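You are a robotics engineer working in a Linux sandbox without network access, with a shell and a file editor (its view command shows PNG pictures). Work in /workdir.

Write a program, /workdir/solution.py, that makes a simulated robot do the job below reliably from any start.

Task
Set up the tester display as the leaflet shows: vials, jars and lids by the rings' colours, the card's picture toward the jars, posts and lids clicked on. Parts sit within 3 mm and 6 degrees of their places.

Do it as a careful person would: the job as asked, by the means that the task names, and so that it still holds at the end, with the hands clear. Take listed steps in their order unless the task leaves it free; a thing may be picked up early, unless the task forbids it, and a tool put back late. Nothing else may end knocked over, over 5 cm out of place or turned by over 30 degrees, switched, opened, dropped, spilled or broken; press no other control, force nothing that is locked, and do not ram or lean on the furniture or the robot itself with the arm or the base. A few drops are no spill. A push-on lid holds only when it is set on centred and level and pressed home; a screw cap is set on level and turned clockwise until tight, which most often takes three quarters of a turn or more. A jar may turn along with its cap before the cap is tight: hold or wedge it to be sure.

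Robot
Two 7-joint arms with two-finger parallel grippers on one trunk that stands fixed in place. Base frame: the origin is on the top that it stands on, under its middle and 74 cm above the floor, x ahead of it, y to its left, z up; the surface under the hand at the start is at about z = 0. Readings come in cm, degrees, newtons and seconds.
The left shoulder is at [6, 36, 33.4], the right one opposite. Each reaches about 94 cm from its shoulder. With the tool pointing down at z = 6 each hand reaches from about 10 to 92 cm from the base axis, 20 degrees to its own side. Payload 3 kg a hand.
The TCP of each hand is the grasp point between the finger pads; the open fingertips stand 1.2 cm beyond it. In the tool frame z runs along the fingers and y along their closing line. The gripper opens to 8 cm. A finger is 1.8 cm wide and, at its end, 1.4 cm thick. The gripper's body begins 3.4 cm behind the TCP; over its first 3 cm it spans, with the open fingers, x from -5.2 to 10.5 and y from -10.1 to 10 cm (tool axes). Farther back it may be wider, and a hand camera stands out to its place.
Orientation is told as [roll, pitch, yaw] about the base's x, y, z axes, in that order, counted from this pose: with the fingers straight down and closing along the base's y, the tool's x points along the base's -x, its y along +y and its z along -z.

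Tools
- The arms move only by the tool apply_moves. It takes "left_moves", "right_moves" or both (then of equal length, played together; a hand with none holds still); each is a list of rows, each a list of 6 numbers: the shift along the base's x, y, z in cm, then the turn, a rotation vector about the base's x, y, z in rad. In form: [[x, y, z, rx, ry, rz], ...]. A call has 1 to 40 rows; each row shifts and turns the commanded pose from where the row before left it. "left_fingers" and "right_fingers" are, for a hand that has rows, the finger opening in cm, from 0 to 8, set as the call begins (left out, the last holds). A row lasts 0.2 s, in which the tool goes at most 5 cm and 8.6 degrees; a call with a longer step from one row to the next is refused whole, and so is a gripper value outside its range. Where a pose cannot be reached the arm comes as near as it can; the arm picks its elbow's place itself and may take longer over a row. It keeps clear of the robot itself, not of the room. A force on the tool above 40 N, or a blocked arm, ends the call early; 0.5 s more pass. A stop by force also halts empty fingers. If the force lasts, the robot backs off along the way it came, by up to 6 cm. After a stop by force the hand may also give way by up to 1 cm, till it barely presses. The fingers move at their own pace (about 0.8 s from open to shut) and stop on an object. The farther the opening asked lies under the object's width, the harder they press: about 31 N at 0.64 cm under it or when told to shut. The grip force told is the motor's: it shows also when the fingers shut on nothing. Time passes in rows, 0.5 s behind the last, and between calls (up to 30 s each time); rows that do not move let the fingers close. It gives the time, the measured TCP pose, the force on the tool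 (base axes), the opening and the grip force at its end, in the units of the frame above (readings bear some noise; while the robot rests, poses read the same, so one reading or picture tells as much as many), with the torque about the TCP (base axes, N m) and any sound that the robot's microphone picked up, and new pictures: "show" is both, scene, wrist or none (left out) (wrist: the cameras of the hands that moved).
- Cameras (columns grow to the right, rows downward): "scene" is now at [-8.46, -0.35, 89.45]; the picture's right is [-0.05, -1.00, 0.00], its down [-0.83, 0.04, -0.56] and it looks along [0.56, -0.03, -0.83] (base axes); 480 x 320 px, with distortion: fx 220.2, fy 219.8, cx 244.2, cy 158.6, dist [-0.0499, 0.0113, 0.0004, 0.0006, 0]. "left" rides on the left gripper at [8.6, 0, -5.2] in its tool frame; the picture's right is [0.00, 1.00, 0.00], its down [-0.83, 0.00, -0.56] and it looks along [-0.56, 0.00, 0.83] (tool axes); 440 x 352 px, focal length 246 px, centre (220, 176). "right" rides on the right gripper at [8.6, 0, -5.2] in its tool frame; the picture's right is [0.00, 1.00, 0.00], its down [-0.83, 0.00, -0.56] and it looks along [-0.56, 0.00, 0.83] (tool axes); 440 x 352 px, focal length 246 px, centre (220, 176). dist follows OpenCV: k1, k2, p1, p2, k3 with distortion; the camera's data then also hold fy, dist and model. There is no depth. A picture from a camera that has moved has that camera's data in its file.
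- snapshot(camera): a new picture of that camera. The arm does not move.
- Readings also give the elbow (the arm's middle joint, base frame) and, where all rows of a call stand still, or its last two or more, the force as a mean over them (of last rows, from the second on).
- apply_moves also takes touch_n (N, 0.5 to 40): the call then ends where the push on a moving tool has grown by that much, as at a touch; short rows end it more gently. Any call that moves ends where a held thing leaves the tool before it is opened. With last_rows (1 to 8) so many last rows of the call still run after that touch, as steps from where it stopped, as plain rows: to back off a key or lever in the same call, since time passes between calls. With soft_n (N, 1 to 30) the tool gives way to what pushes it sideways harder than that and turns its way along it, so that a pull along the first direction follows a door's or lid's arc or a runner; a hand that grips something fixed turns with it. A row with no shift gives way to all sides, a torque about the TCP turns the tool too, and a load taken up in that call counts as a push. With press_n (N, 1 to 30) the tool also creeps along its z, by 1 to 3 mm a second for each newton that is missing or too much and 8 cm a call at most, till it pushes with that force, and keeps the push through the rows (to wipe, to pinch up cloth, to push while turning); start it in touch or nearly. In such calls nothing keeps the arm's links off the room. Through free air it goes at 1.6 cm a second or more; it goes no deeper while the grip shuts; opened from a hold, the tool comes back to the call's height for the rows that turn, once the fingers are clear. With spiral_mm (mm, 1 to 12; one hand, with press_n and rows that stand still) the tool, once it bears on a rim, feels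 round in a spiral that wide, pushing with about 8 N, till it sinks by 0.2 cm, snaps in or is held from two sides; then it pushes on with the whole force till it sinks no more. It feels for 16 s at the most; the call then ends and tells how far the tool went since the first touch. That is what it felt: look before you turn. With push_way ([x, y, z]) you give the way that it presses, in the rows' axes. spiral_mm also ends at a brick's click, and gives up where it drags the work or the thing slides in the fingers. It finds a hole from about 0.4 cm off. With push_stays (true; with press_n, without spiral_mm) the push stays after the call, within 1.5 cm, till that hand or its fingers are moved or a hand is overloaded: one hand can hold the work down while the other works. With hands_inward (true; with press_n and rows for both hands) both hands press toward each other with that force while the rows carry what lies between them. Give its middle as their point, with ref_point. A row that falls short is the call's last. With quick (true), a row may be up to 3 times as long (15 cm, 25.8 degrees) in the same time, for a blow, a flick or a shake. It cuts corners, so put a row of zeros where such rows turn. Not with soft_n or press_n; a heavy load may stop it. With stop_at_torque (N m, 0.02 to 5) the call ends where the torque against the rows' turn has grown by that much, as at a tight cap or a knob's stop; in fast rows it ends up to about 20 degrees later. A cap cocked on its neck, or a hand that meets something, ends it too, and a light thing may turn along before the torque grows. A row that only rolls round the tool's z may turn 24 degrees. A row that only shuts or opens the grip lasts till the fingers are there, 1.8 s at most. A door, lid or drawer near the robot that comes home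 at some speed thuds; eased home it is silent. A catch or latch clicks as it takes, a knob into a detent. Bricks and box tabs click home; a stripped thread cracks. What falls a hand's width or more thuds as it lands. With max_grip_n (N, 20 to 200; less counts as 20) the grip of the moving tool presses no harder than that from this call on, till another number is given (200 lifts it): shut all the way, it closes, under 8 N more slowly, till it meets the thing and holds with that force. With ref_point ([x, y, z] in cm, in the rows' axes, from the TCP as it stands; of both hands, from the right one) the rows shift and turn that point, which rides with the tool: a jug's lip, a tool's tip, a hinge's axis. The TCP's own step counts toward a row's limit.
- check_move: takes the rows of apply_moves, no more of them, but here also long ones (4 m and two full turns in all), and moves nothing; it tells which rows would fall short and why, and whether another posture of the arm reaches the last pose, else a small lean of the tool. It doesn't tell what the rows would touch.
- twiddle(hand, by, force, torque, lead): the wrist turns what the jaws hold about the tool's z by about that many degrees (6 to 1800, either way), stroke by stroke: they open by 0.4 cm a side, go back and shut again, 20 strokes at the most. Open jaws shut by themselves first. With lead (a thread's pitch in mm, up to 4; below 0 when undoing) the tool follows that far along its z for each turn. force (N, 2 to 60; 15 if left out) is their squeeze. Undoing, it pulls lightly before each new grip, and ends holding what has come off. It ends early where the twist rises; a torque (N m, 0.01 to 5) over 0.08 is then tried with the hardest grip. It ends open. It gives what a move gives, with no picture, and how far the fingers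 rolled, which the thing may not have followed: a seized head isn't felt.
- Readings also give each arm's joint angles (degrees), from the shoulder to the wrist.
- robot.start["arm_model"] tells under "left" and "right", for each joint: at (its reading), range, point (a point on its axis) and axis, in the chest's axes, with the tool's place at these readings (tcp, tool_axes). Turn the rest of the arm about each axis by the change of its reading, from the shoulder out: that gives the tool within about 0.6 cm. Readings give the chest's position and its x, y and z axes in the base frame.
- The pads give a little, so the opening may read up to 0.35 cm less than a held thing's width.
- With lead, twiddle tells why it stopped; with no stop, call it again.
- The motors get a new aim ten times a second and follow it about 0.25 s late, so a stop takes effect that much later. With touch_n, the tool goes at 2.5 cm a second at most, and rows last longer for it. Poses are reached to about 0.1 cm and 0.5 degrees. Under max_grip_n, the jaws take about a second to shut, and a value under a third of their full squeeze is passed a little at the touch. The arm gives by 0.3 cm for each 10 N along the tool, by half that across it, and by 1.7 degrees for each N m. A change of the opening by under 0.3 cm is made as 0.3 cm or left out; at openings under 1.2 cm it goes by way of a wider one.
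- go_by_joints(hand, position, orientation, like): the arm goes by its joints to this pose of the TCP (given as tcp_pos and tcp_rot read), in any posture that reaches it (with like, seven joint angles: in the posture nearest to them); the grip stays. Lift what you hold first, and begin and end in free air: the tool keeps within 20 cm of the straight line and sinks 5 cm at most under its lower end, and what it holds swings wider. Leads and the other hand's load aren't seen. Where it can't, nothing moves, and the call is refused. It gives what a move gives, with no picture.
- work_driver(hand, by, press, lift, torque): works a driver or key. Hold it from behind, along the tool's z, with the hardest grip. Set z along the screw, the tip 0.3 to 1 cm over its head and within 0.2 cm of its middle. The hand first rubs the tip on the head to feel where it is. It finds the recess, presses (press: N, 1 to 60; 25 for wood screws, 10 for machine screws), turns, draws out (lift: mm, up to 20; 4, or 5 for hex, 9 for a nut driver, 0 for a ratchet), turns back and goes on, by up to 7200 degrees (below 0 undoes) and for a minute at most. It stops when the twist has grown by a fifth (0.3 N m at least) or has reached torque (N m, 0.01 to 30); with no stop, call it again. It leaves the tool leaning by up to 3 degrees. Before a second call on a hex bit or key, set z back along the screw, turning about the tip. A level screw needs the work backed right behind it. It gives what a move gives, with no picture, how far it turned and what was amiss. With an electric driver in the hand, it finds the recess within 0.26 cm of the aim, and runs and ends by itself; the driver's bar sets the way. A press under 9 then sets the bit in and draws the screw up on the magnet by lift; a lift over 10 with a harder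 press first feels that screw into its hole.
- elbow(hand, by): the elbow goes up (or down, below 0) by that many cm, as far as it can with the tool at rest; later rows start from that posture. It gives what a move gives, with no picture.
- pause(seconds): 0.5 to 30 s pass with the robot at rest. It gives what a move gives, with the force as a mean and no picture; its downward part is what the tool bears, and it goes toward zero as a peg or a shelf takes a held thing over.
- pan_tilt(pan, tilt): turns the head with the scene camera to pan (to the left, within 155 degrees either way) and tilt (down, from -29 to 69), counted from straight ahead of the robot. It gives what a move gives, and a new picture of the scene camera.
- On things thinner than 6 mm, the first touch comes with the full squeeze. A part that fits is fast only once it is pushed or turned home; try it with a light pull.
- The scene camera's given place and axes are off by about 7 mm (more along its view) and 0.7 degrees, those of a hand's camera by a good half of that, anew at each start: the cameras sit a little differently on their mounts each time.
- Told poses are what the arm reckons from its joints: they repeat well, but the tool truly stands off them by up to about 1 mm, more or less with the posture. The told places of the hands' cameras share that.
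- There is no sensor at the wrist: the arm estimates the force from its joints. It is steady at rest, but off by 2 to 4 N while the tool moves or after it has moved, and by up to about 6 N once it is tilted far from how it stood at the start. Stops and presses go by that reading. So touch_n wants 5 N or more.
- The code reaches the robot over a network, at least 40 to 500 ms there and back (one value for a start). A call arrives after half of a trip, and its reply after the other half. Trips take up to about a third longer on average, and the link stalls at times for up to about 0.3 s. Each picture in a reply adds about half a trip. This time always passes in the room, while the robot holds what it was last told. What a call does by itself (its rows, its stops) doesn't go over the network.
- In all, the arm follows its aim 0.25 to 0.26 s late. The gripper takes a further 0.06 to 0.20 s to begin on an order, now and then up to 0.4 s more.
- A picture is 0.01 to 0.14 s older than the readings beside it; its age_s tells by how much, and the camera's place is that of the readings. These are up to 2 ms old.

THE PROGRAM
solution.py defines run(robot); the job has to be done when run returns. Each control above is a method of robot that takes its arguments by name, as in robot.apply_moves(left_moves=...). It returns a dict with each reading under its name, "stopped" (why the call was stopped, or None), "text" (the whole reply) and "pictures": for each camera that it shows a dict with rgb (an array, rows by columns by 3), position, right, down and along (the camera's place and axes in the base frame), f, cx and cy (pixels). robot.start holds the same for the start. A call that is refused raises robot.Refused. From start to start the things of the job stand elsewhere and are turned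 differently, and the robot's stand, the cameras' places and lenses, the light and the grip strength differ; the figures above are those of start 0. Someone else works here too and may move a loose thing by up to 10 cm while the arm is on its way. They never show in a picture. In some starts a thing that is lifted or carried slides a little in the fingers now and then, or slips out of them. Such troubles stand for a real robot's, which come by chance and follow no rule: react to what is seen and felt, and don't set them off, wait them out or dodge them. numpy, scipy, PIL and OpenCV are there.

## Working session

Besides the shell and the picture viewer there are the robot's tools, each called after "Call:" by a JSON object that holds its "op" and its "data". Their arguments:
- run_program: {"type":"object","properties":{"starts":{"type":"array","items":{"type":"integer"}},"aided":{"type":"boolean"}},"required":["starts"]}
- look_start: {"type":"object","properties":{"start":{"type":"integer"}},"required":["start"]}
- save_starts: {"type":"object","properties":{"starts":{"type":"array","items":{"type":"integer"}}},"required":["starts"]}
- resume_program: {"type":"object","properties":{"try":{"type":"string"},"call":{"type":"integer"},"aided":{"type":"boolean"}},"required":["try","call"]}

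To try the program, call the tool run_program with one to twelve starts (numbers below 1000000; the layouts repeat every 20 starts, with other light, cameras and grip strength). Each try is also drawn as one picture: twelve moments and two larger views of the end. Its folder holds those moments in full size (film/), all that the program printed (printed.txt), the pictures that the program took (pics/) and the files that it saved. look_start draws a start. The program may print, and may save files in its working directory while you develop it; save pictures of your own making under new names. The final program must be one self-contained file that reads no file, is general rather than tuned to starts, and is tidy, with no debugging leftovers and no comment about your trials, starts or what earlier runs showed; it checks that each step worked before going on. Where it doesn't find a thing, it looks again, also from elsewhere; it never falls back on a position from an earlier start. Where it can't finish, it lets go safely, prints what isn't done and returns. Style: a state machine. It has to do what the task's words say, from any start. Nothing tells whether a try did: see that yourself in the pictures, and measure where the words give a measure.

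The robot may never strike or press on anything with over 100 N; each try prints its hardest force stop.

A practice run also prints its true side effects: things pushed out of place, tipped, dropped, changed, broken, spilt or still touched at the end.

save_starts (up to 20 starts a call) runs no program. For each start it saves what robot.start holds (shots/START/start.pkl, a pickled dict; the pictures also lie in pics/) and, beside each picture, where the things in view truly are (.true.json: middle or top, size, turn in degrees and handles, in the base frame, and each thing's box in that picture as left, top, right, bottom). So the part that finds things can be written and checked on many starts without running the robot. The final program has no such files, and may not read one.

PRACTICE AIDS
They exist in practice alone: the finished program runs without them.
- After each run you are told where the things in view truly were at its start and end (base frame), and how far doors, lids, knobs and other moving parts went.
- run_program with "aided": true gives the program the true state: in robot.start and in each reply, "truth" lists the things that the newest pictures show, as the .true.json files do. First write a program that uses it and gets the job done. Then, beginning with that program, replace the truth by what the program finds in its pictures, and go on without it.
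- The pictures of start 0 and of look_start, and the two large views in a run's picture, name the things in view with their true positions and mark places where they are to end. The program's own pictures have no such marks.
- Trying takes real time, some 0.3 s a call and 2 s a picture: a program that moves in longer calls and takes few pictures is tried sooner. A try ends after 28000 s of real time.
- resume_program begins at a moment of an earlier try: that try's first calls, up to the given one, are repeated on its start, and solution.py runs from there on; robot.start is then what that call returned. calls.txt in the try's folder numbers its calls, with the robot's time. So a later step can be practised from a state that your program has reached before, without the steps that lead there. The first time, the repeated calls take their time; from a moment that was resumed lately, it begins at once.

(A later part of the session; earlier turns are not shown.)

View /workdir/tmp/a.png

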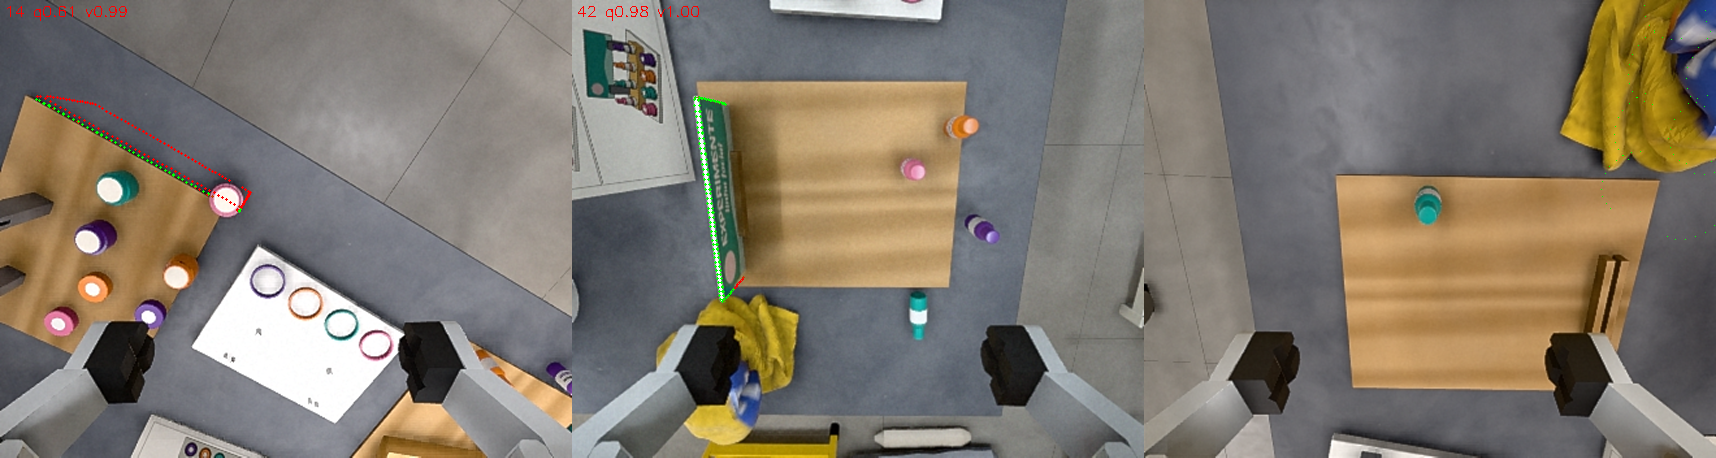

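```bash
cd /workdir/dev; wc -l p[0-9]_*.py; cat p1_geom.py p2_parts.py
```

```text
  252 p1_geom.py
   88 p2_parts.py
  343 p3_vision.py
  180 p4_arm.py
  299 p5_world.py
  191 p6_plan.py
  466 p7_job.py
 1819 total
"""Sets up the tester display in the leaflet's order: posts, riser, card, vials, jars, lids.

Lengths are in cm and angles in degrees. A pose is a 4 x 4 matrix in the base frame. A part's
own frame has its origin in the middle of its underside, z up and x along its length.
"""
from dataclasses import dataclass
from functools import cache, cached_property

import cv2
import numpy as np
from scipy.optimize import least_squares, linear_sum_assignment
from scipy.spatial.transform import Rotation

# ------------------------------------------------------------------------------------ poses

UP = np.array([0.0, 0.0, 1.0])
TOOL_DOWN = np.diag([-1.0, 1.0, -1.0])


def turn(axis, degrees):
    return Rotation.from_euler(axis, degrees, degrees=True).as_matrix()


def pose_of(position=(0, 0, 0), axes=None):
    pose = np.eye(4)
    pose[:3, 3] = position
    if axes is not None:
        pose[:3, :3] = axes
    return pose


def upright(x, y, z, yaw=0.0):
    return pose_of((x, y, z), turn("z", yaw))


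def inverse(pose):
    axes = pose[:3, :3].T
    return pose_of(-axes @ pose[:3, 3], axes)


def apply(pose, points):
    return np.asarray(points, float) @ pose[:3, :3].T + pose[:3, 3]


def shifted(pose, shift):
    return pose_of(pose[:3, 3] + shift, pose[:3, :3])


def raised(pose, height):
    return shifted(pose, (height - pose[2, 3]) * UP)


def nudged(pose, twist):
    """The pose shifted by twist[:3] and turned about its origin by twist[3:] (radians)."""
    return pose_of(pose[:3, 3] + twist[:3], cv2.Rodrigues(np.array(twist[3:], float))[0] @ pose[:3, :3])


def twist_between(start, end):
    spin = Rotation.from_matrix(end[:3, :3] @ start[:3, :3].T).as_rotvec()
    return np.concatenate([end[:3, 3] - start[:3, 3], spin])


def covariance_of(spreads, axes=np.eye(3)):
    """The covariance of a twist from its spreads: three shifts and three turns (degrees) along `axes`."""
    frame = np.kron(np.eye(2), axes)
    return frame @ np.diag(np.square([*spreads[:3], *np.radians(spreads[3:])])) @ frame.T


def yaw_of(pose):
    return float(np.degrees(np.arctan2(pose[1, 0], pose[0, 0])))


def tilt_of(pose):
    return float(np.degrees(np.arccos(np.clip(pose[2, 2], -1, 1))))


def wrap(angle, period=360.0):
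    return (angle + period / 2) % period - period / 2


def unit(vectors):
    vectors = np.asarray(vectors, float)
    return vectors / np.maximum(np.linalg.norm(vectors, axis=-1, keepdims=True), 1e-9)


def tool_axes(heading, lean=0.0):
    """Fingers down, the camera looking toward `heading`, the hand leaning to the camera's side."""
    return turn("z", heading) @ turn("y", -lean) @ TOOL_DOWN


# ----------------------------------------------------------------------------------- solids


class Box:
    def __init__(self, paint, x, y, z):
        self.paint = paint
        self.low, self.high = np.array([x, y, z], float).T
        self.middle, self.half = (self.low + self.high) / 2, (self.high - self.low) / 2

    def hit(self, eye, rays):
        """How far along each ray the solid is met (inf if not), and the axis of the face met."""
        safe = np.where(np.abs(rays) < 1e-9, 1e-9, rays)
        first, second = (self.low - eye) / safe, (self.high - eye) / safe
        entries = np.minimum(first, second)
        near, far = entries.max(axis=1), np.maximum(first, second).min(axis=1)
        return np.where((near < far) & (near > 0), near, np.inf), entries.argmax(axis=1)

    def distance(self, points):
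        beyond = np.abs(points - self.middle) - self.half
        return np.linalg.norm(np.maximum(beyond, 0), axis=-1) + np.minimum(beyond.max(axis=-1), 0)

    def edges(self, eye, spacing):
        """Points along the lines that may show in a picture, and the lines' directions."""
        points, tangents = [], []
        for axis in range(3):
            along = spread(self.half[axis], spacing)
            for first in (-1, 1):
                for second in (-1, 1):
                    corner = self.middle + np.roll([0, first, second], axis) * self.half
                    points.append(corner + np.outer(along, np.eye(3)[axis]))
                    tangents.append(np.tile(np.eye(3)[axis], (len(along), 1)))
        return np.vstack(points), np.vstack(tangents)


class Tube:
    """An upright cylinder, hollow if it has a bore."""

    def __init__(self, paint, radius, z, bore=0.0, at=(0.0, 0.0)):
        self.paint, self.radius, self.bore = paint, radius, bore
        self.low, self.high = np.array([*np.subtract(at, radius), z[0]]), np.array([*np.add(at, radius), z[1]])
        self.middle, self.half = (self.low + self.high) / 2, (self.high - self.low) / 2

    def hit(self, eye, rays):
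        eye = eye - self.middle
        square = np.maximum((rays[:, :2] ** 2).sum(axis=1), 1e-12)
        closest = -(rays[:, :2] @ eye[:2]) / square
        miss = eye[:2] @ eye[:2] - square * closest ** 2
        hits = []
        for radius, side in ((self.radius, -1), (self.bore, 1)):
            reach = closest + side * np.sqrt(np.maximum(radius ** 2 - miss, 0) / square)
            met = (miss < radius ** 2 - 1e-9) & (np.abs(eye[2] + reach * rays[:, 2]) <= self.half[2])
            hits.append(np.where(met & (reach > 0), reach, np.inf))
        rise = np.where(np.abs(rays[:, 2]) < 1e-9, 1e-9, rays[:, 2])
        reach = (-np.sign(rise) * self.half[2] - eye[2]) / rise
        off = np.linalg.norm(eye[:2] + reach[:, None] * rays[:, :2], axis=1)
        hits.append(np.where((off <= self.radius) & (off >= self.bore) & (reach > 0), reach, np.inf))
        return np.min(hits, axis=0), np.where(np.argmin(hits, axis=0) == 2, 2, 0)

    def distance(self, points):
        offset = points - self.middle
        beyond = np.stack([np.linalg.norm(offset[..., :2], axis=-1) - self.radius,
                           np.abs(offset[..., 2]) - self.half[2]], axis=-1)
        return np.linalg.norm(np.maximum(beyond, 0), axis=-1) + np.minimum(beyond.max(axis=-1), 0)

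    def edges(self, eye, spacing):
        points, tangents = [], []
        for radius in (self.radius, self.bore) if self.bore else (self.radius,):
            angle = np.linspace(0, 2 * np.pi, max(10, int(2 * np.pi * radius / spacing)), endpoint=False)
            outward = np.stack([np.cos(angle), np.sin(angle), 0 * angle], axis=1)
            for side in (-1, 1):
                points.append(self.middle + radius * outward + side * self.half[2] * UP)
                tangents.append(np.cross(UP, outward))
        toward = (eye - self.middle)[:2]
        if np.hypot(*toward) > self.radius:
            along = spread(self.half[2], spacing)
            for side in (-1, 1):
                angle = np.arctan2(toward[1], toward[0]) + side * np.arccos(self.radius / np.hypot(*toward))
                flank = self.middle + self.radius * np.array([np.cos(angle), np.sin(angle), 0])
                points.append(flank + np.outer(along, UP))
                tangents.append(np.tile(UP, (len(along), 1)))
        return np.vstack(points), np.vstack(tangents)


class Slanted:
    """A solid that is set at a pose of its own within its body."""

    def __init__(self, solid, pose):
        self.solid, self.pose, self.back, self.paint = solid, pose, inverse(pose), solid.paint

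    def hit(self, eye, rays):
        return self.solid.hit(apply(self.back, eye), rays @ self.pose[:3, :3])

    def distance(self, points):
        return self.solid.distance(apply(self.back, points))

    def edges(self, eye, spacing):
        points, tangents = self.solid.edges(apply(self.back, eye), spacing)
        return apply(self.pose, points), tangents @ self.pose[:3, :3].T


def spread(half, spacing):
    count = max(1, int(round(2 * half / spacing)))
    return ((np.arange(count) + 0.5) / count * 2 - 1) * half


class Shape:
    """A rigid body made of solids.

    `symmetry` is the turn about z that maps it onto itself (0: any). `cue` is a plainer shape to
    search for in its stead, and `ground` the paint that surrounds it, if that is known.
    """

    def __init__(self, solids, symmetry=360, cue=None, ground=None):
        self.solids, self.symmetry, self.cue, self.ground = solids, symmetry, cue or self, ground
        self.skin = self.edges(np.array([50.0, 0, 0]), 0.5)[0]
        self.middle = (self.skin.min(axis=0) + self.skin.max(axis=0)) / 2
        self.half = self.skin.max(axis=0) - self.middle
        self.radius = np.linalg.norm(self.half)
        self.templates = {}

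    @cached_property
    def core(self):
        """The first solid alone: the one on which other things rest."""
        return Shape(self.solids[:1])

    def edges(self, eye, spacing):
        points, tangents = zip(*(solid.edges(eye, spacing) for solid in self.solids))
        return np.vstack(points), np.vstack(tangents)

    def cast(self, eye, rays):
        """Per ray: how far the body is, which solid is met (-1: none), and the axis of the face met."""
        reach, face = np.array([solid.hit(eye, rays) for solid in self.solids]).transpose(1, 0, 2)
        index, each = reach.argmin(axis=0), np.arange(len(rays))
        return reach[index, each], np.where(np.isfinite(reach[index, each]), index, -1), face[index, each]

    def distance(self, points):
        return min(solid.distance(points).min() for solid in self.solids)

    def nearest_alike(self, pose, other):
        """Of the poses that look just like `pose`, the one that is nearest to `other`."""
        axes = pose[:3, :3].T @ other[:3, :3]
        spin = np.degrees(np.arctan2(axes[1, 0] - axes[0, 1], axes[0, 0] + axes[1, 1]))
        return pose @ upright(0, 0, 0, spin - wrap(spin, self.symmetry) if self.symmetry else spin)

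    def separation(self, pose, other):
        """How far any point of the body moves at most between two poses."""
        moves = apply(self.nearest_alike(pose, other), self.skin) - apply(other, self.skin)
        return np.linalg.norm(moves, axis=1).max()


def gap_between(shape, pose, other, other_pose, enough=4.0):
    """The clearance between two bodies, exact only where it is less than `enough`."""
    gap = enough
    for first, second, relative in ((shape, other, inverse(other_pose) @ pose),
                                    (other, shape, inverse(pose) @ other_pose)):
        if np.linalg.norm(apply(relative, first.middle) - second.middle) > first.radius + second.radius + enough:
            break
        points = apply(relative, first.skin)
        points = points[np.all(np.abs(points - second.middle) < second.half + enough, axis=1)]
        if len(points):
            gap = min(gap, second.distance(points))
    return gap


# ------------------------------------------------------------------------ the kit and the hand

COLOURS = ("pink", "teal", "orange", "purple")
BOARD_TOP = 0.6                     # the parts stand on the table or on boards this thick
PLINTH_TOP, RISER_TOP, SLOT_FLOOR, JAR_SHOULDER = 1.4, 2.8, 6.2, 2.4
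COLUMNS = (-8.7, -2.9, 2.9, 8.7)    # rings and collars, along the plinth
RING_ROW, RISER_ROW, POST_ROW, POST_SPAN = -5.5, 1.4, 7.1, 7.0


def both_ways(half):
    return -half, half


def plinth_shape(ring_colours):
    solids = [Box("white", both_ways(12.2), both_ways(8.8), (0.4, PLINTH_TOP - 0.02))]
    for x, colour in zip(COLUMNS, ring_colours):
        solids += [Tube(colour, 2.25, z, bore, (x, RING_ROW)) for z, bore in (((PLINTH_TOP, 2.03), 1.99), ((2.03, 2.17), 2.16))]
    for side in (-1, 1):
        solids.append(Tube("steel", 0.37, (PLINTH_TOP, 2.55), at=(side * 5.8, RISER_ROW)))
        for offset in (-0.6, 0.6):
            solids.append(Tube("steel", 0.22, (PLINTH_TOP, 2.33), at=(side * POST_SPAN + offset, POST_ROW)))
    return Shape(solids, cue=Shape(solids[:1], 180))


def post_shape():
    return Shape([Box("grey", both_ways(1.3), both_ways(0.9), (0, SLOT_FLOOR - 0.01)),
                  Box("shade", both_ways(1.3), both_ways(0.29), (SLOT_FLOOR - 0.02, SLOT_FLOOR)),
                  *(Box("grey", both_ways(1.3), y, (SLOT_FLOOR - 0.02, 8.0)) for y in ((-0.9, -0.29), (0.29, 0.9)))], 180)


def riser_shape():
    collars = [Tube("white", 1.47, (RISER_TOP, 4.0), bore=1.24, at=(x, 0)) for x in COLUMNS]
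    cue = Shape([Tube("steel", 1.47, (RISER_TOP, 4.0), at=(x, 0)) for x in COLUMNS], 180, ground="wood")
    return Shape([Box("wood", both_ways(10.8), both_ways(2.2), (0, RISER_TOP)), *collars], 180, cue)


def card_shape():
    """The picture is on the side of -y; the back is plain."""
    return Shape([Box("white", both_ways(10.0), (-0.19, 0.2), (0, 8.4)),
                  Box("print", both_ways(9.99), (-0.2, -0.18), (2.4, 8.39)),
                  Box("pale", both_ways(9.99), (-0.2, -0.18), (0.005, 2.4))])


def holder_shape():
    return Shape([Box("wood", both_ways(5.0), both_ways(1.0), (0, 1.0))])


def vial_shape(colour):
    return Shape([Tube(colour, 1.1, (0, 1.7)), Tube("white", 1.12, (1.7, 3.58)), Tube(colour, 1.1, (3.58, 4.0)),
                  Tube(colour, 0.95, (4.0, 4.25)), Tube(colour, 0.75, (4.25, 6.28))], 0)


def jar_shape(colour):
    return Shape([Tube(colour, 1.9, (0, JAR_SHOULDER)), Tube(colour, 1.52, (JAR_SHOULDER, 3.08)),
                  Tube("white", 1.38, (3.08, 3.11))], 0)


def lid_shape(colour):
    return Shape([Tube(colour, 1.9, (0, 1.15)), Tube(colour, 1.83, (1.15, 1.29)), Tube("white", 0.91, (1.29, 1.31))], 0)


def leaflet_shape():
    """The leaflet on its stand, facing -y."""
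    sheet = Slanted(Box("white", both_ways(20.8), (0, 30.0), (-0.2, 0)), pose_of(axes=turn("x", 60)))
    return Shape([sheet, Box("white", both_ways(20.8), (0, 19.0), (0, 0.2))])


def fingers_shape(opening):
    solids = []
    for side in (-1, 1):
        for paint, half, inner, outer, z in (("black", 0.9, 0.0, 1.4, (-0.8, 1.2)), ("steel", 0.95, 0.3, 2.0, (-1.7, -0.8)),
                                             ("steel", 1.05, 0.9, 2.7, (-3.7, -1.7))):
            y = sorted((side * (opening / 2 + inner), side * (opening / 2 + outer)))
            solids.append(Box(paint, both_ways(half), y, z))
    return Shape(solids)


HAND_BODY = Shape([
    Box("white", both_ways(2.1), both_ways(10.3), (-7.0, -3.6)),
    Box("white", both_ways(3.1), both_ways(10.3), (-10.5, -7.0)),
    Box("grey", (-5.25, -2.0), both_ways(1.7), (-8.0, -4.2)),
    Box("grey", (7.5, 11.2), both_ways(1.6), (-8.0, -4.2)),
    Box("grey", (2.0, 7.5), both_ways(0.7), (-10.0, -6.4)),
    Tube("white", 9.0, (-15.0, -10.5)),
    Tube("white", 5.5, (-30.0, -15.0))])
CAMERA_IN_TOOL = pose_of((8.6, 0, -5.2), np.array([[0, 1, 0], [-0.828, 0, -0.5608], [-0.5608, 0, 0.828]]).T)
```

```bash
cd /workdir/dev; cat p3_vision.py
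```

```text
# ----------------------------------------------------------------------------------- vision

CHANNELS = (*COLOURS, "coloured", "wood", "neutral", "light")


@cache
def look_of(paint):
    """What a paint is expected to show in a view's channels: on a side, and on a face that looks up."""
    lights = {"white": (0.3, 1.0), "grey": (-0.5, 0.3), "shade": (-0.6, -0.6), "black": (-1.3, -1.3), "steel": (0.2, 0.2),
              "wood": (-0.5, 0.3)}.get(paint, (0.0, 0.0))
    blends = {None: {"wood": 0.4, "neutral": 0.6}, "print": {"teal": 0.45, "neutral": 0.55},
              "pale": {"teal": 0.22, "wood": 0.2, "neutral": 0.58}}
    shares = blends.get(paint, {paint if paint in CHANNELS else "neutral": 1.0})
    return [[shares.get(channel, 0.0) for channel in CHANNELS[:-1]] + [light] for light in lights]


def looks_along(shape, pose, eye, rays):
    """How far off a posed shape is along each ray (inf beside it), and what the channels should show there."""
    reach, index, face = shape.cast(apply(inverse(pose), eye), rays @ pose[:3, :3])
    upward = np.abs(pose[2, :3]).argmax()
    lit = face == (upward if shape.symmetry or upward == 2 else 0)
    looks = np.array([look_of(solid.paint) for solid in shape.solids] + [look_of(shape.ground)])
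    return reach, looks[index, lit.astype(int)]


def ramp(value, start, end):
    return np.clip((value - start) / (end - start), 0, 1)


def white_balance(rgb):
    """Channel gains that turn the prevailing colour of a picture, that of the table, into grey."""
    pixels = rgb[rgb.shape[0] // 12:rgb.shape[0] * 2 // 3].reshape(-1, 3).astype(float)
    pixels = pixels[(pixels.max(axis=1) < 235) & (pixels.min(axis=1) > 25)]
    tints = np.log(pixels) - np.log(pixels).mean(axis=1, keepdims=True)
    tint = np.median(tints, axis=0)
    for reach in (0.2, 0.12, 0.08):
        off = np.linalg.norm(tints - tint, axis=1)
        tint = np.median(tints[off <= max(reach, np.percentile(off, 10))], axis=0)
    return np.exp(tint.max() - tint)


class View:
    """A picture, the camera's pose, and for each pixel how much it looks like each paint."""

    def __init__(self, picture, gains, mount=None):
        rgb, self.focal = np.asarray(picture["rgb"], np.uint8), picture["f"]
        self.centre = np.array([picture["cx"], picture["cy"]]) - 0.5
        if picture.get("dist") is not None:
            ideal = np.array([[self.focal, 0, self.centre[0]], [0, self.focal, self.centre[1]], [0, 0, 1]])
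            lens = ideal.copy()
            lens[1, 1] = picture.get("fy", self.focal)
            rgb = cv2.undistort(rgb, lens, np.asarray(picture["dist"], float), None, ideal)
        axes = Rotation.from_matrix(np.array([picture[key] for key in ("right", "down", "along")]).T)
        self.told = pose_of(picture["position"], axes.as_matrix())
        self.pose = self.told if mount is None else self.told @ mount
        self.size = np.array(rgb.shape[1::-1])
        self.linear = (rgb.astype(np.float32) / 255) ** 2
        self.channels, self.yellow = self.classify(cv2.GaussianBlur(rgb.astype(np.float32) / 255, (0, 0), 0.6), gains)
        self.blurred, self.blockers = {}, []

    @staticmethod
    def classify(rgb, gains):
        burnt, rgb = ramp(rgb, 0.92, 0.98), rgb * gains.astype(np.float32)
        likely = rgb.max(axis=2, keepdims=True).repeat(3, axis=2)       # what an over-exposed channel would show
        likely[..., 0] = np.maximum(likely[..., 0], 1.7 * rgb[..., 1] - 0.7 * rgb[..., 2])
        rgb = rgb + burnt * (likely - rgb)
        hue = cv2.cvtColor(rgb, cv2.COLOR_RGB2HSV)[..., 0]
        strength = np.ptp(rgb, axis=2) / (rgb.max(axis=2) + 0.04)

        def tint(middle, width, faint):
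            return ramp(np.abs(wrap(hue - middle)), 1.7 * width, width) * ramp(strength, faint, faint + 0.2)

        warm = tint(28, 13, 0.2)
        deep = ramp((rgb[..., 0] - rgb[..., 1]) / (rgb[..., 0] + 0.04), 0.31, 0.42)
        colours = [tint(338, 16, 0.12), tint(168, 25, 0.12), warm * deep, tint(272, 22, 0.1)]
        light = np.log(rgb.mean(axis=2) + 0.05)
        channels = [*colours, np.max(colours, axis=0), warm * (1 - deep), ramp(strength, 0.42, 0.17), light]
        return np.stack(channels, axis=-1).astype(np.float32), tint(50, 5, 0.55)

    @property
    def eye(self):
        return self.pose[:3, 3]

    def project(self, points):
        local = (points - self.eye) @ self.pose[:3, :3]
        return local[..., :2] / np.maximum(local[..., 2:], 1e-3) * self.focal + self.centre

    def on_level(self, pixels, z):
        """Where the rays through these pixels meet the height z."""
        rays = np.column_stack([(pixels - self.centre) / self.focal, np.ones(len(pixels))]) @ self.pose[:3, :3].T
        return self.eye + rays * ((z - self.eye[2]) / np.minimum(rays[:, 2], -1e-3))[:, None]

    def inside(self, pixels, margin=3):
        return np.all((pixels > margin) & (pixels < self.size - 1 - margin), axis=-1)

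    def channels_at(self, pixels, blur=0):
        if blur not in self.blurred:
            self.blurred[blur] = cv2.blur(self.channels, (2 * blur + 1, 2 * blur + 1))
        pixels = np.clip(pixels + 0.5, 0, self.size - 1).astype(np.int32)
        return self.blurred[blur].reshape(-1, len(CHANNELS)).take(pixels[..., 1] * self.size[0] + pixels[..., 0], axis=0)

    def near_paint(self, points, paint, pixels):
        size = 2 * int(pixels) + 1
        mask = cv2.dilate((self.channels[..., CHANNELS.index(paint)] > 0.5).astype(np.uint8), np.ones((size, size)))
        column, row = np.rint(self.project(points)).astype(int).T
        return mask[row, column] > 0

    def may_hide(self, shape, pose, bodies):
        """Those of the bodies, and of the view's own blockers, that are in line with a shape."""
        def cone(shape, pose):
            toward = apply(pose, shape.middle) - self.eye
            return unit(toward), np.arcsin(min(1.0, (shape.radius + 1) / np.linalg.norm(toward)))

        axis, width = cone(shape, pose)
        bodies = [(body, *cone(*body)) for body in [*self.blockers, *bodies]]
        return [body for body, toward, wide in bodies if toward @ axis > np.cos(min(np.pi, width + wide))]

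    def meets(self, points, bodies):
        """On the rays through these points: how far behind each the nearest body is, and its look."""
        rays, reach = unit(points - self.eye), np.linalg.norm(points - self.eye, axis=1)
        nearest, looks = np.full(len(points), np.inf), np.zeros((len(points), len(CHANNELS)))
        for shape, pose in bodies:
            toward = apply(pose, shape.middle) - self.eye
            near = np.flatnonzero(toward @ toward - (rays @ toward) ** 2 < shape.radius ** 2)
            if len(near):
                met, look = looks_along(shape, pose, self.eye, rays[near])
                nearer = met < nearest[near]
                nearest[near[nearer]], looks[near[nearer]] = met[nearer], look[nearer]
        return nearest - reach, looks


@dataclass
class Outline:
    """Points on the lines that a shape shows to an eye, in the shape's frame."""
    points: np.ndarray
    across: np.ndarray      # unit vectors across the lines, square to the line of sight
    length: np.ndarray      # less than 1 for foreshortened lines
    looks: np.ndarray       # what the channels should show on either side
    depth: np.ndarray       # how far behind the line the shape is on that side (inf beside it)

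    @property
    def step(self):
        return self.looks[:, 0] - self.looks[:, 1]

    @property
    def matters(self):
        return np.minimum((self.step ** 2).sum(axis=1), 1) * self.length

    def only(self, keep):
        return Outline(*(values[keep] for values in vars(self).values()))

    def distinct(self):
        return self.only(((self.step ** 2).sum(axis=1) > 0.12) & (self.matters > 0.03))


def outline_of(shape, pose, eye, spacing, blur):
    points, tangents = shape.edges(apply(inverse(pose), eye), spacing)
    sights = points - apply(inverse(pose), eye)
    across = np.cross(unit(sights), tangents)
    across, length = unit(across), np.linalg.norm(across, axis=1)

    def either_side(offset):
        rays = unit(sights[:, None] + across[:, None] * [[offset], [-offset]]).reshape(-1, 3)
        met, looks = looks_along(shape, pose, eye, rays @ pose[:3, :3].T)
        return met.reshape(-1, 2) - np.linalg.norm(sights, axis=1)[:, None], looks.reshape(-1, 2, len(CHANNELS))

    behind, sharp = either_side(0.015)
    shows = (np.abs(behind).min(axis=1) < 0.3) & (behind.max(axis=1) > -0.1)
    points, sights, across, length, sharp = (values[shows] for values in (points, sights, across, length, sharp))
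    behind, looks = either_side(blur)
    outline = Outline(points, across, length, looks, behind)
    return outline.only(((sharp[:, 0] - sharp[:, 1] - 0.5 * outline.step) * outline.step).sum(axis=1) > 0).distinct()


def evidence(step, measured):
    """How well measured changes across lines agree with the expected ones, 1 at best."""
    return np.clip(np.einsum("...c,...c", unit(step).astype(np.float32), measured) / 0.6, -0.5, 1)


@dataclass
class Match:
    pose: np.ndarray
    quality: float = 0.0        # the share of the outline in view that the picture bears out
    in_view: float = 0.0        # the share of the outline that is in the picture and not hidden
    painted: float = 0.0        # how well the shape's own paints show within it
    covariance: np.ndarray = None

    @property
    def score(self):
        """How sure it is that this is the thing, when nothing says that it should be here."""
        return self.quality * self.painted * min(1.0, 0.25 + self.in_view / 1.2)


def find_edges(view, outline, pose, reach):
    """Looks across the outline for edges: their offsets in pixels, their weights, the normals."""
    points = apply(pose, outline.points)
    pixels = view.project(points)
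    normals = unit(view.project(points + 0.01 * outline.across @ pose[:3, :3].T) - pixels)
    offsets = np.arange(-reach - 1.5, reach + 1.6, 0.5)
    line = pixels[:, None] + normals[:, None] * offsets[:, None]
    along = normals[:, None, ::-1] * [0.8, -0.8]
    profile = sum(cv2.remap(view.linear, (line + k * along).astype(np.float32), None, cv2.INTER_CUBIC,
                            borderMode=cv2.BORDER_REPLICATE) for k in (-1, 0, 1)) / 3
    slope = np.linalg.norm(profile[:, 2:] - profile[:, :-2], axis=2)
    before, middle, after = slope[:, 1:-3], slope[:, 2:-2], slope[:, 3:-1]
    level = np.linalg.norm(profile[:, 6:] + profile[:, :-6], axis=2) / 2 + 0.02
    channels = view.channels_at(line)
    agrees = evidence(outline.step[:, None], channels[:, 6:] - channels[:, :-6])
    weight = (middle >= before) & (middle > after)
    weight = weight * ramp(middle / level, 0.03, 0.2) * ramp(agrees, 0.0, 0.4)
    best = (weight * np.exp(-(offsets[3:-3] / (reach + 0.5)) ** 2)).argmax(axis=1)
    at = np.arange(len(best)), best
    bend = np.minimum(before[at] - 2 * middle[at] + after[at], -1e-9)
    return offsets[3:-3][best] + np.clip(0.25 * (before[at] - after[at]) / bend, -0.3, 0.3), weight[at], normals


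def visible_outline(view, shape, pose, bodies):
    """The part of a shape's outline that the view should show among the bodies, and its share of the whole."""
    pixel = max(np.linalg.norm(apply(pose, shape.middle) - view.eye), 8.0) / view.focal
    whole = outline_of(shape, pose, view.eye, 3 * pixel, 1.3 * pixel)
    sides = whole.points[:, None] + whole.across[:, None] * [[2.5 * pixel], [-2.5 * pixel]]
    behind, backdrop = view.meets(apply(pose, sides).reshape(-1, 3), bodies)
    behind, backdrop = behind.reshape(-1, 2), backdrop.reshape(whole.looks.shape)
    covered = behind < whole.depth - 2 * pixel
    whole.looks, whole.depth = np.where(covered[..., None], backdrop, whole.looks), np.where(covered, np.inf, whole.depth)
    shows = view.inside(view.project(apply(pose, whole.points))) & (behind.min(axis=1) > -0.25 - 5 * pixel)
    wood = CHANNELS.index("wood")
    on_board = np.isinf(whole.depth) & (view.channels_at(view.project(apply(pose, sides)))[..., wood] > 0.5)
    blends_in = (on_board & (whole.looks[:, ::-1, wood] == 1)).any(axis=1)
    return whole.only(shows & ~blends_in).distinct(), shows.mean() if len(shows) else 0.0


def bias_of(view, shape, pose):
    """The covariance of what no number of edge points averages out: blur, shading and the camera's own error."""
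    sight = apply(pose, shape.middle) - view.eye
    distance, size = np.linalg.norm(sight), np.sort(shape.half)[1:].mean()
    edge = 0.01 + 0.25 * distance / view.focal
    about_middle = covariance_of([0.03 + 0.003 * distance] * 3 + [0.1 + np.degrees(edge / size)] * 3)
    about_middle[:3, :3] += np.outer(sight, sight) * (edge / size) ** 2
    to_origin = np.eye(6)
    to_origin[:3, 3:] = np.cross(np.eye(3), pose[:3, :3] @ shape.middle)
    return to_origin @ about_middle @ to_origin.T


def fit(view, shape, anchor, doubt, blockers=(), reaches=(5, 3, 2, 1.5, 1.5), start=None):
    """Moves a shape, within the covariance `doubt` of a pose, until its outline lies on the picture's edges."""
    pose, stiffness = anchor if start is None else start, np.linalg.inv(doubt)
    blockers = view.may_hide(shape, pose, blockers)
    for reach in reaches:
        outline, in_view = visible_outline(view, shape, pose, blockers)
        if len(outline.points) < 12:
            return Match(pose)
        offsets, weights, normals = find_edges(view, outline, pose, reach)
        points = apply(pose, outline.points)
        pixels = view.project(points)
        shifts = np.column_stack([((view.project(points + 1e-4 * axis) - pixels) * normals).sum(axis=1) / 1e-4
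                                  for axis in np.eye(3)])
        jacobian = np.hstack([shifts, np.cross(points - pose[:3, 3], shifts)])
        trust = weights * outline.matters
        trust = trust / 0.3 ** 2 / max(1.0, np.sqrt(trust.sum() / 10))
        twist, pull = np.zeros(6), stiffness @ twist_between(pose, anchor)
        for slack in np.geomspace(reach, max(0.5, reach / 4), 5):
            robust = trust / (1 + ((offsets - jacobian @ twist) / slack) ** 2) ** 2
            covariance = np.linalg.inv(jacobian.T @ (jacobian * robust[:, None]) + stiffness)
            twist = covariance @ (jacobian.T @ (robust * offsets) + pull)
        pose = nudged(pose, twist)
    on_edge = np.minimum(2 * weights, 1) * ramp(np.abs(offsets - jacobian @ twist), 1.3, 0.6)
    pinning = outline.matters[:, None] * outline.across ** 2
    pinned = ((on_edge @ pinning + 1) / (pinning.sum(axis=0) + 1))[shape.half.argmax()]
    sides = view.channels_at(pixels[:, None] + normals[:, None] * np.array([1.5, -1.5])[:, None])
    own = np.isfinite(outline.depth)
    paints = outline.looks[own][:, :-1].argmax(axis=1)
    shown = sides[own][np.arange(len(paints)), paints]
    painted = min([1.0] + [np.mean(shown[paints == paint]) + 2.0 / np.sum(paints == paint) for paint in np.unique(paints)])
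    quality = np.average(on_edge, weights=outline.matters) * ramp(pinned, -0.2, 0.5)
    return Match(pose, quality, in_view, ramp(painted, 0.0, 0.35), covariance + bias_of(view, shape, pose))


def best_fit(view, shape, pose, doubt, blockers=()):
    """As `fit`, but tried from all round the pose where the outline may have caught on a wrong edge."""
    best = fit(view, shape, pose, doubt, blockers)
    if best.quality < 0.93 and best.in_view > 0.1:
        step = 4 * np.linalg.norm(apply(pose, shape.skin) - view.eye, axis=1).min() / view.focal
        for shift in ((0, 0, 0), (1, 0, 0), (-1, 0, 0), (0, 1, 0), (0, -1, 0)):
            match = fit(view, shape, pose, doubt, blockers, (2.5, 2, 1.5, 1.5), shifted(pose, step * np.array(shift)))
            best = match if match.quality > best.quality + 0.02 else best
    return best


def template_of(shape, pose, eye, slack):
    """A thinned outline for searching, kept for eyes that look from about the same direction."""
    toward = apply(inverse(pose), eye) - shape.middle
    key = (np.abs(pose[2, :3]).argmax(), round(np.degrees(np.arctan2(toward[1], toward[0])) / 15), round(np.log(slack) * 3),
           round(np.degrees(np.arccos(unit(toward)[2])) / 8), round(np.log(np.linalg.norm(toward)) * 4))
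    if key not in shape.templates:
        outline = outline_of(shape, pose, eye, slack, 0.7 * slack)
        draw = np.random.default_rng(0).random(len(outline.matters)) ** (1 / outline.matters)
        shape.templates[key] = outline.only(np.argsort(-draw)[:96])
    return shape.templates[key]


def grid(middle, radius, step, height):
    line = np.arange(-radius, radius + step / 2, step)
    x, y = np.meshgrid(line, line)
    return np.stack([x + middle[0], y + middle[1], 0 * x + height], axis=-1)[np.hypot(x, y) <= radius + step]


def search(view, shape, rest, middle, radius, paint=None, count=4):
    """The likeliest poses of a shape that rests as in `rest`, turned anyhow, within `radius` of `middle`."""
    shape = shape.cue
    centre = apply(rest, shape.middle)
    rest = shifted(rest, -centre * [1, 1, 0])
    distance = np.linalg.norm(view.eye - [middle[0], middle[1], centre[2]])
    slack = max(2 * distance / view.focal, shape.radius / 14)
    spots = grid(middle, radius, 1.4 * slack, centre[2])
    spots = spots[view.inside(view.project(spots))]
    if paint is not None:
        spots = spots[view.near_paint(spots, paint, shape.half[:2].max() * view.focal / distance)]
    period = shape.symmetry if tilt_of(rest) < 1 else 360
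    span = np.linalg.norm(apply(rest, shape.skin)[:, :2], axis=1).max()
    yaws = np.linspace(0, period, max(1, int(np.radians(period) * span / slack / 1.2)), endpoint=False)
    tiles = np.floor(spots[:, :2] / (0.3 * distance))
    found = []
    for tile in np.unique(tiles, axis=0):
        for yaw in yaws:
            origins, turned = spots[(tiles == tile).all(axis=1)] * [1, 1, 0], upright(0, 0, 0, yaw) @ rest
            template = template_of(shape, turned, view.eye - origins.mean(axis=0), slack)
            points, across = apply(turned, template.points), slack * template.across @ turned[:3, :3].T
            total, blur = np.zeros(len(origins)), int(0.8 * slack * view.focal / np.linalg.norm(view.eye - origins[0]))
            for stage, keep in ((slice(0, 16), 20 + len(origins) // 8), (slice(16, 48), 10), (slice(48, 96), 2)):
                ahead, behind = (view.project(origins[:, None] + points[stage] + side * across[stage]) for side in (1, -1))
                agrees = evidence(template.step[stage], view.channels_at(ahead, blur) - view.channels_at(behind, blur))
                total = total + np.where(view.inside(ahead), agrees, 0.15).sum(axis=1)
                best = np.argsort(-total)[:keep]
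                origins, total = origins[best], total[best]
            found += [(score / max(len(points), 24), shifted(turned, origin)) for score, origin in zip(total, origins)]
    poses = []
    for _, pose in sorted(found, key=lambda entry: -entry[0]):
        if len(poses) < count and all(shape.separation(pose, other) > 4 * slack for other in poses):
            poses.append(pose)
    return poses
```

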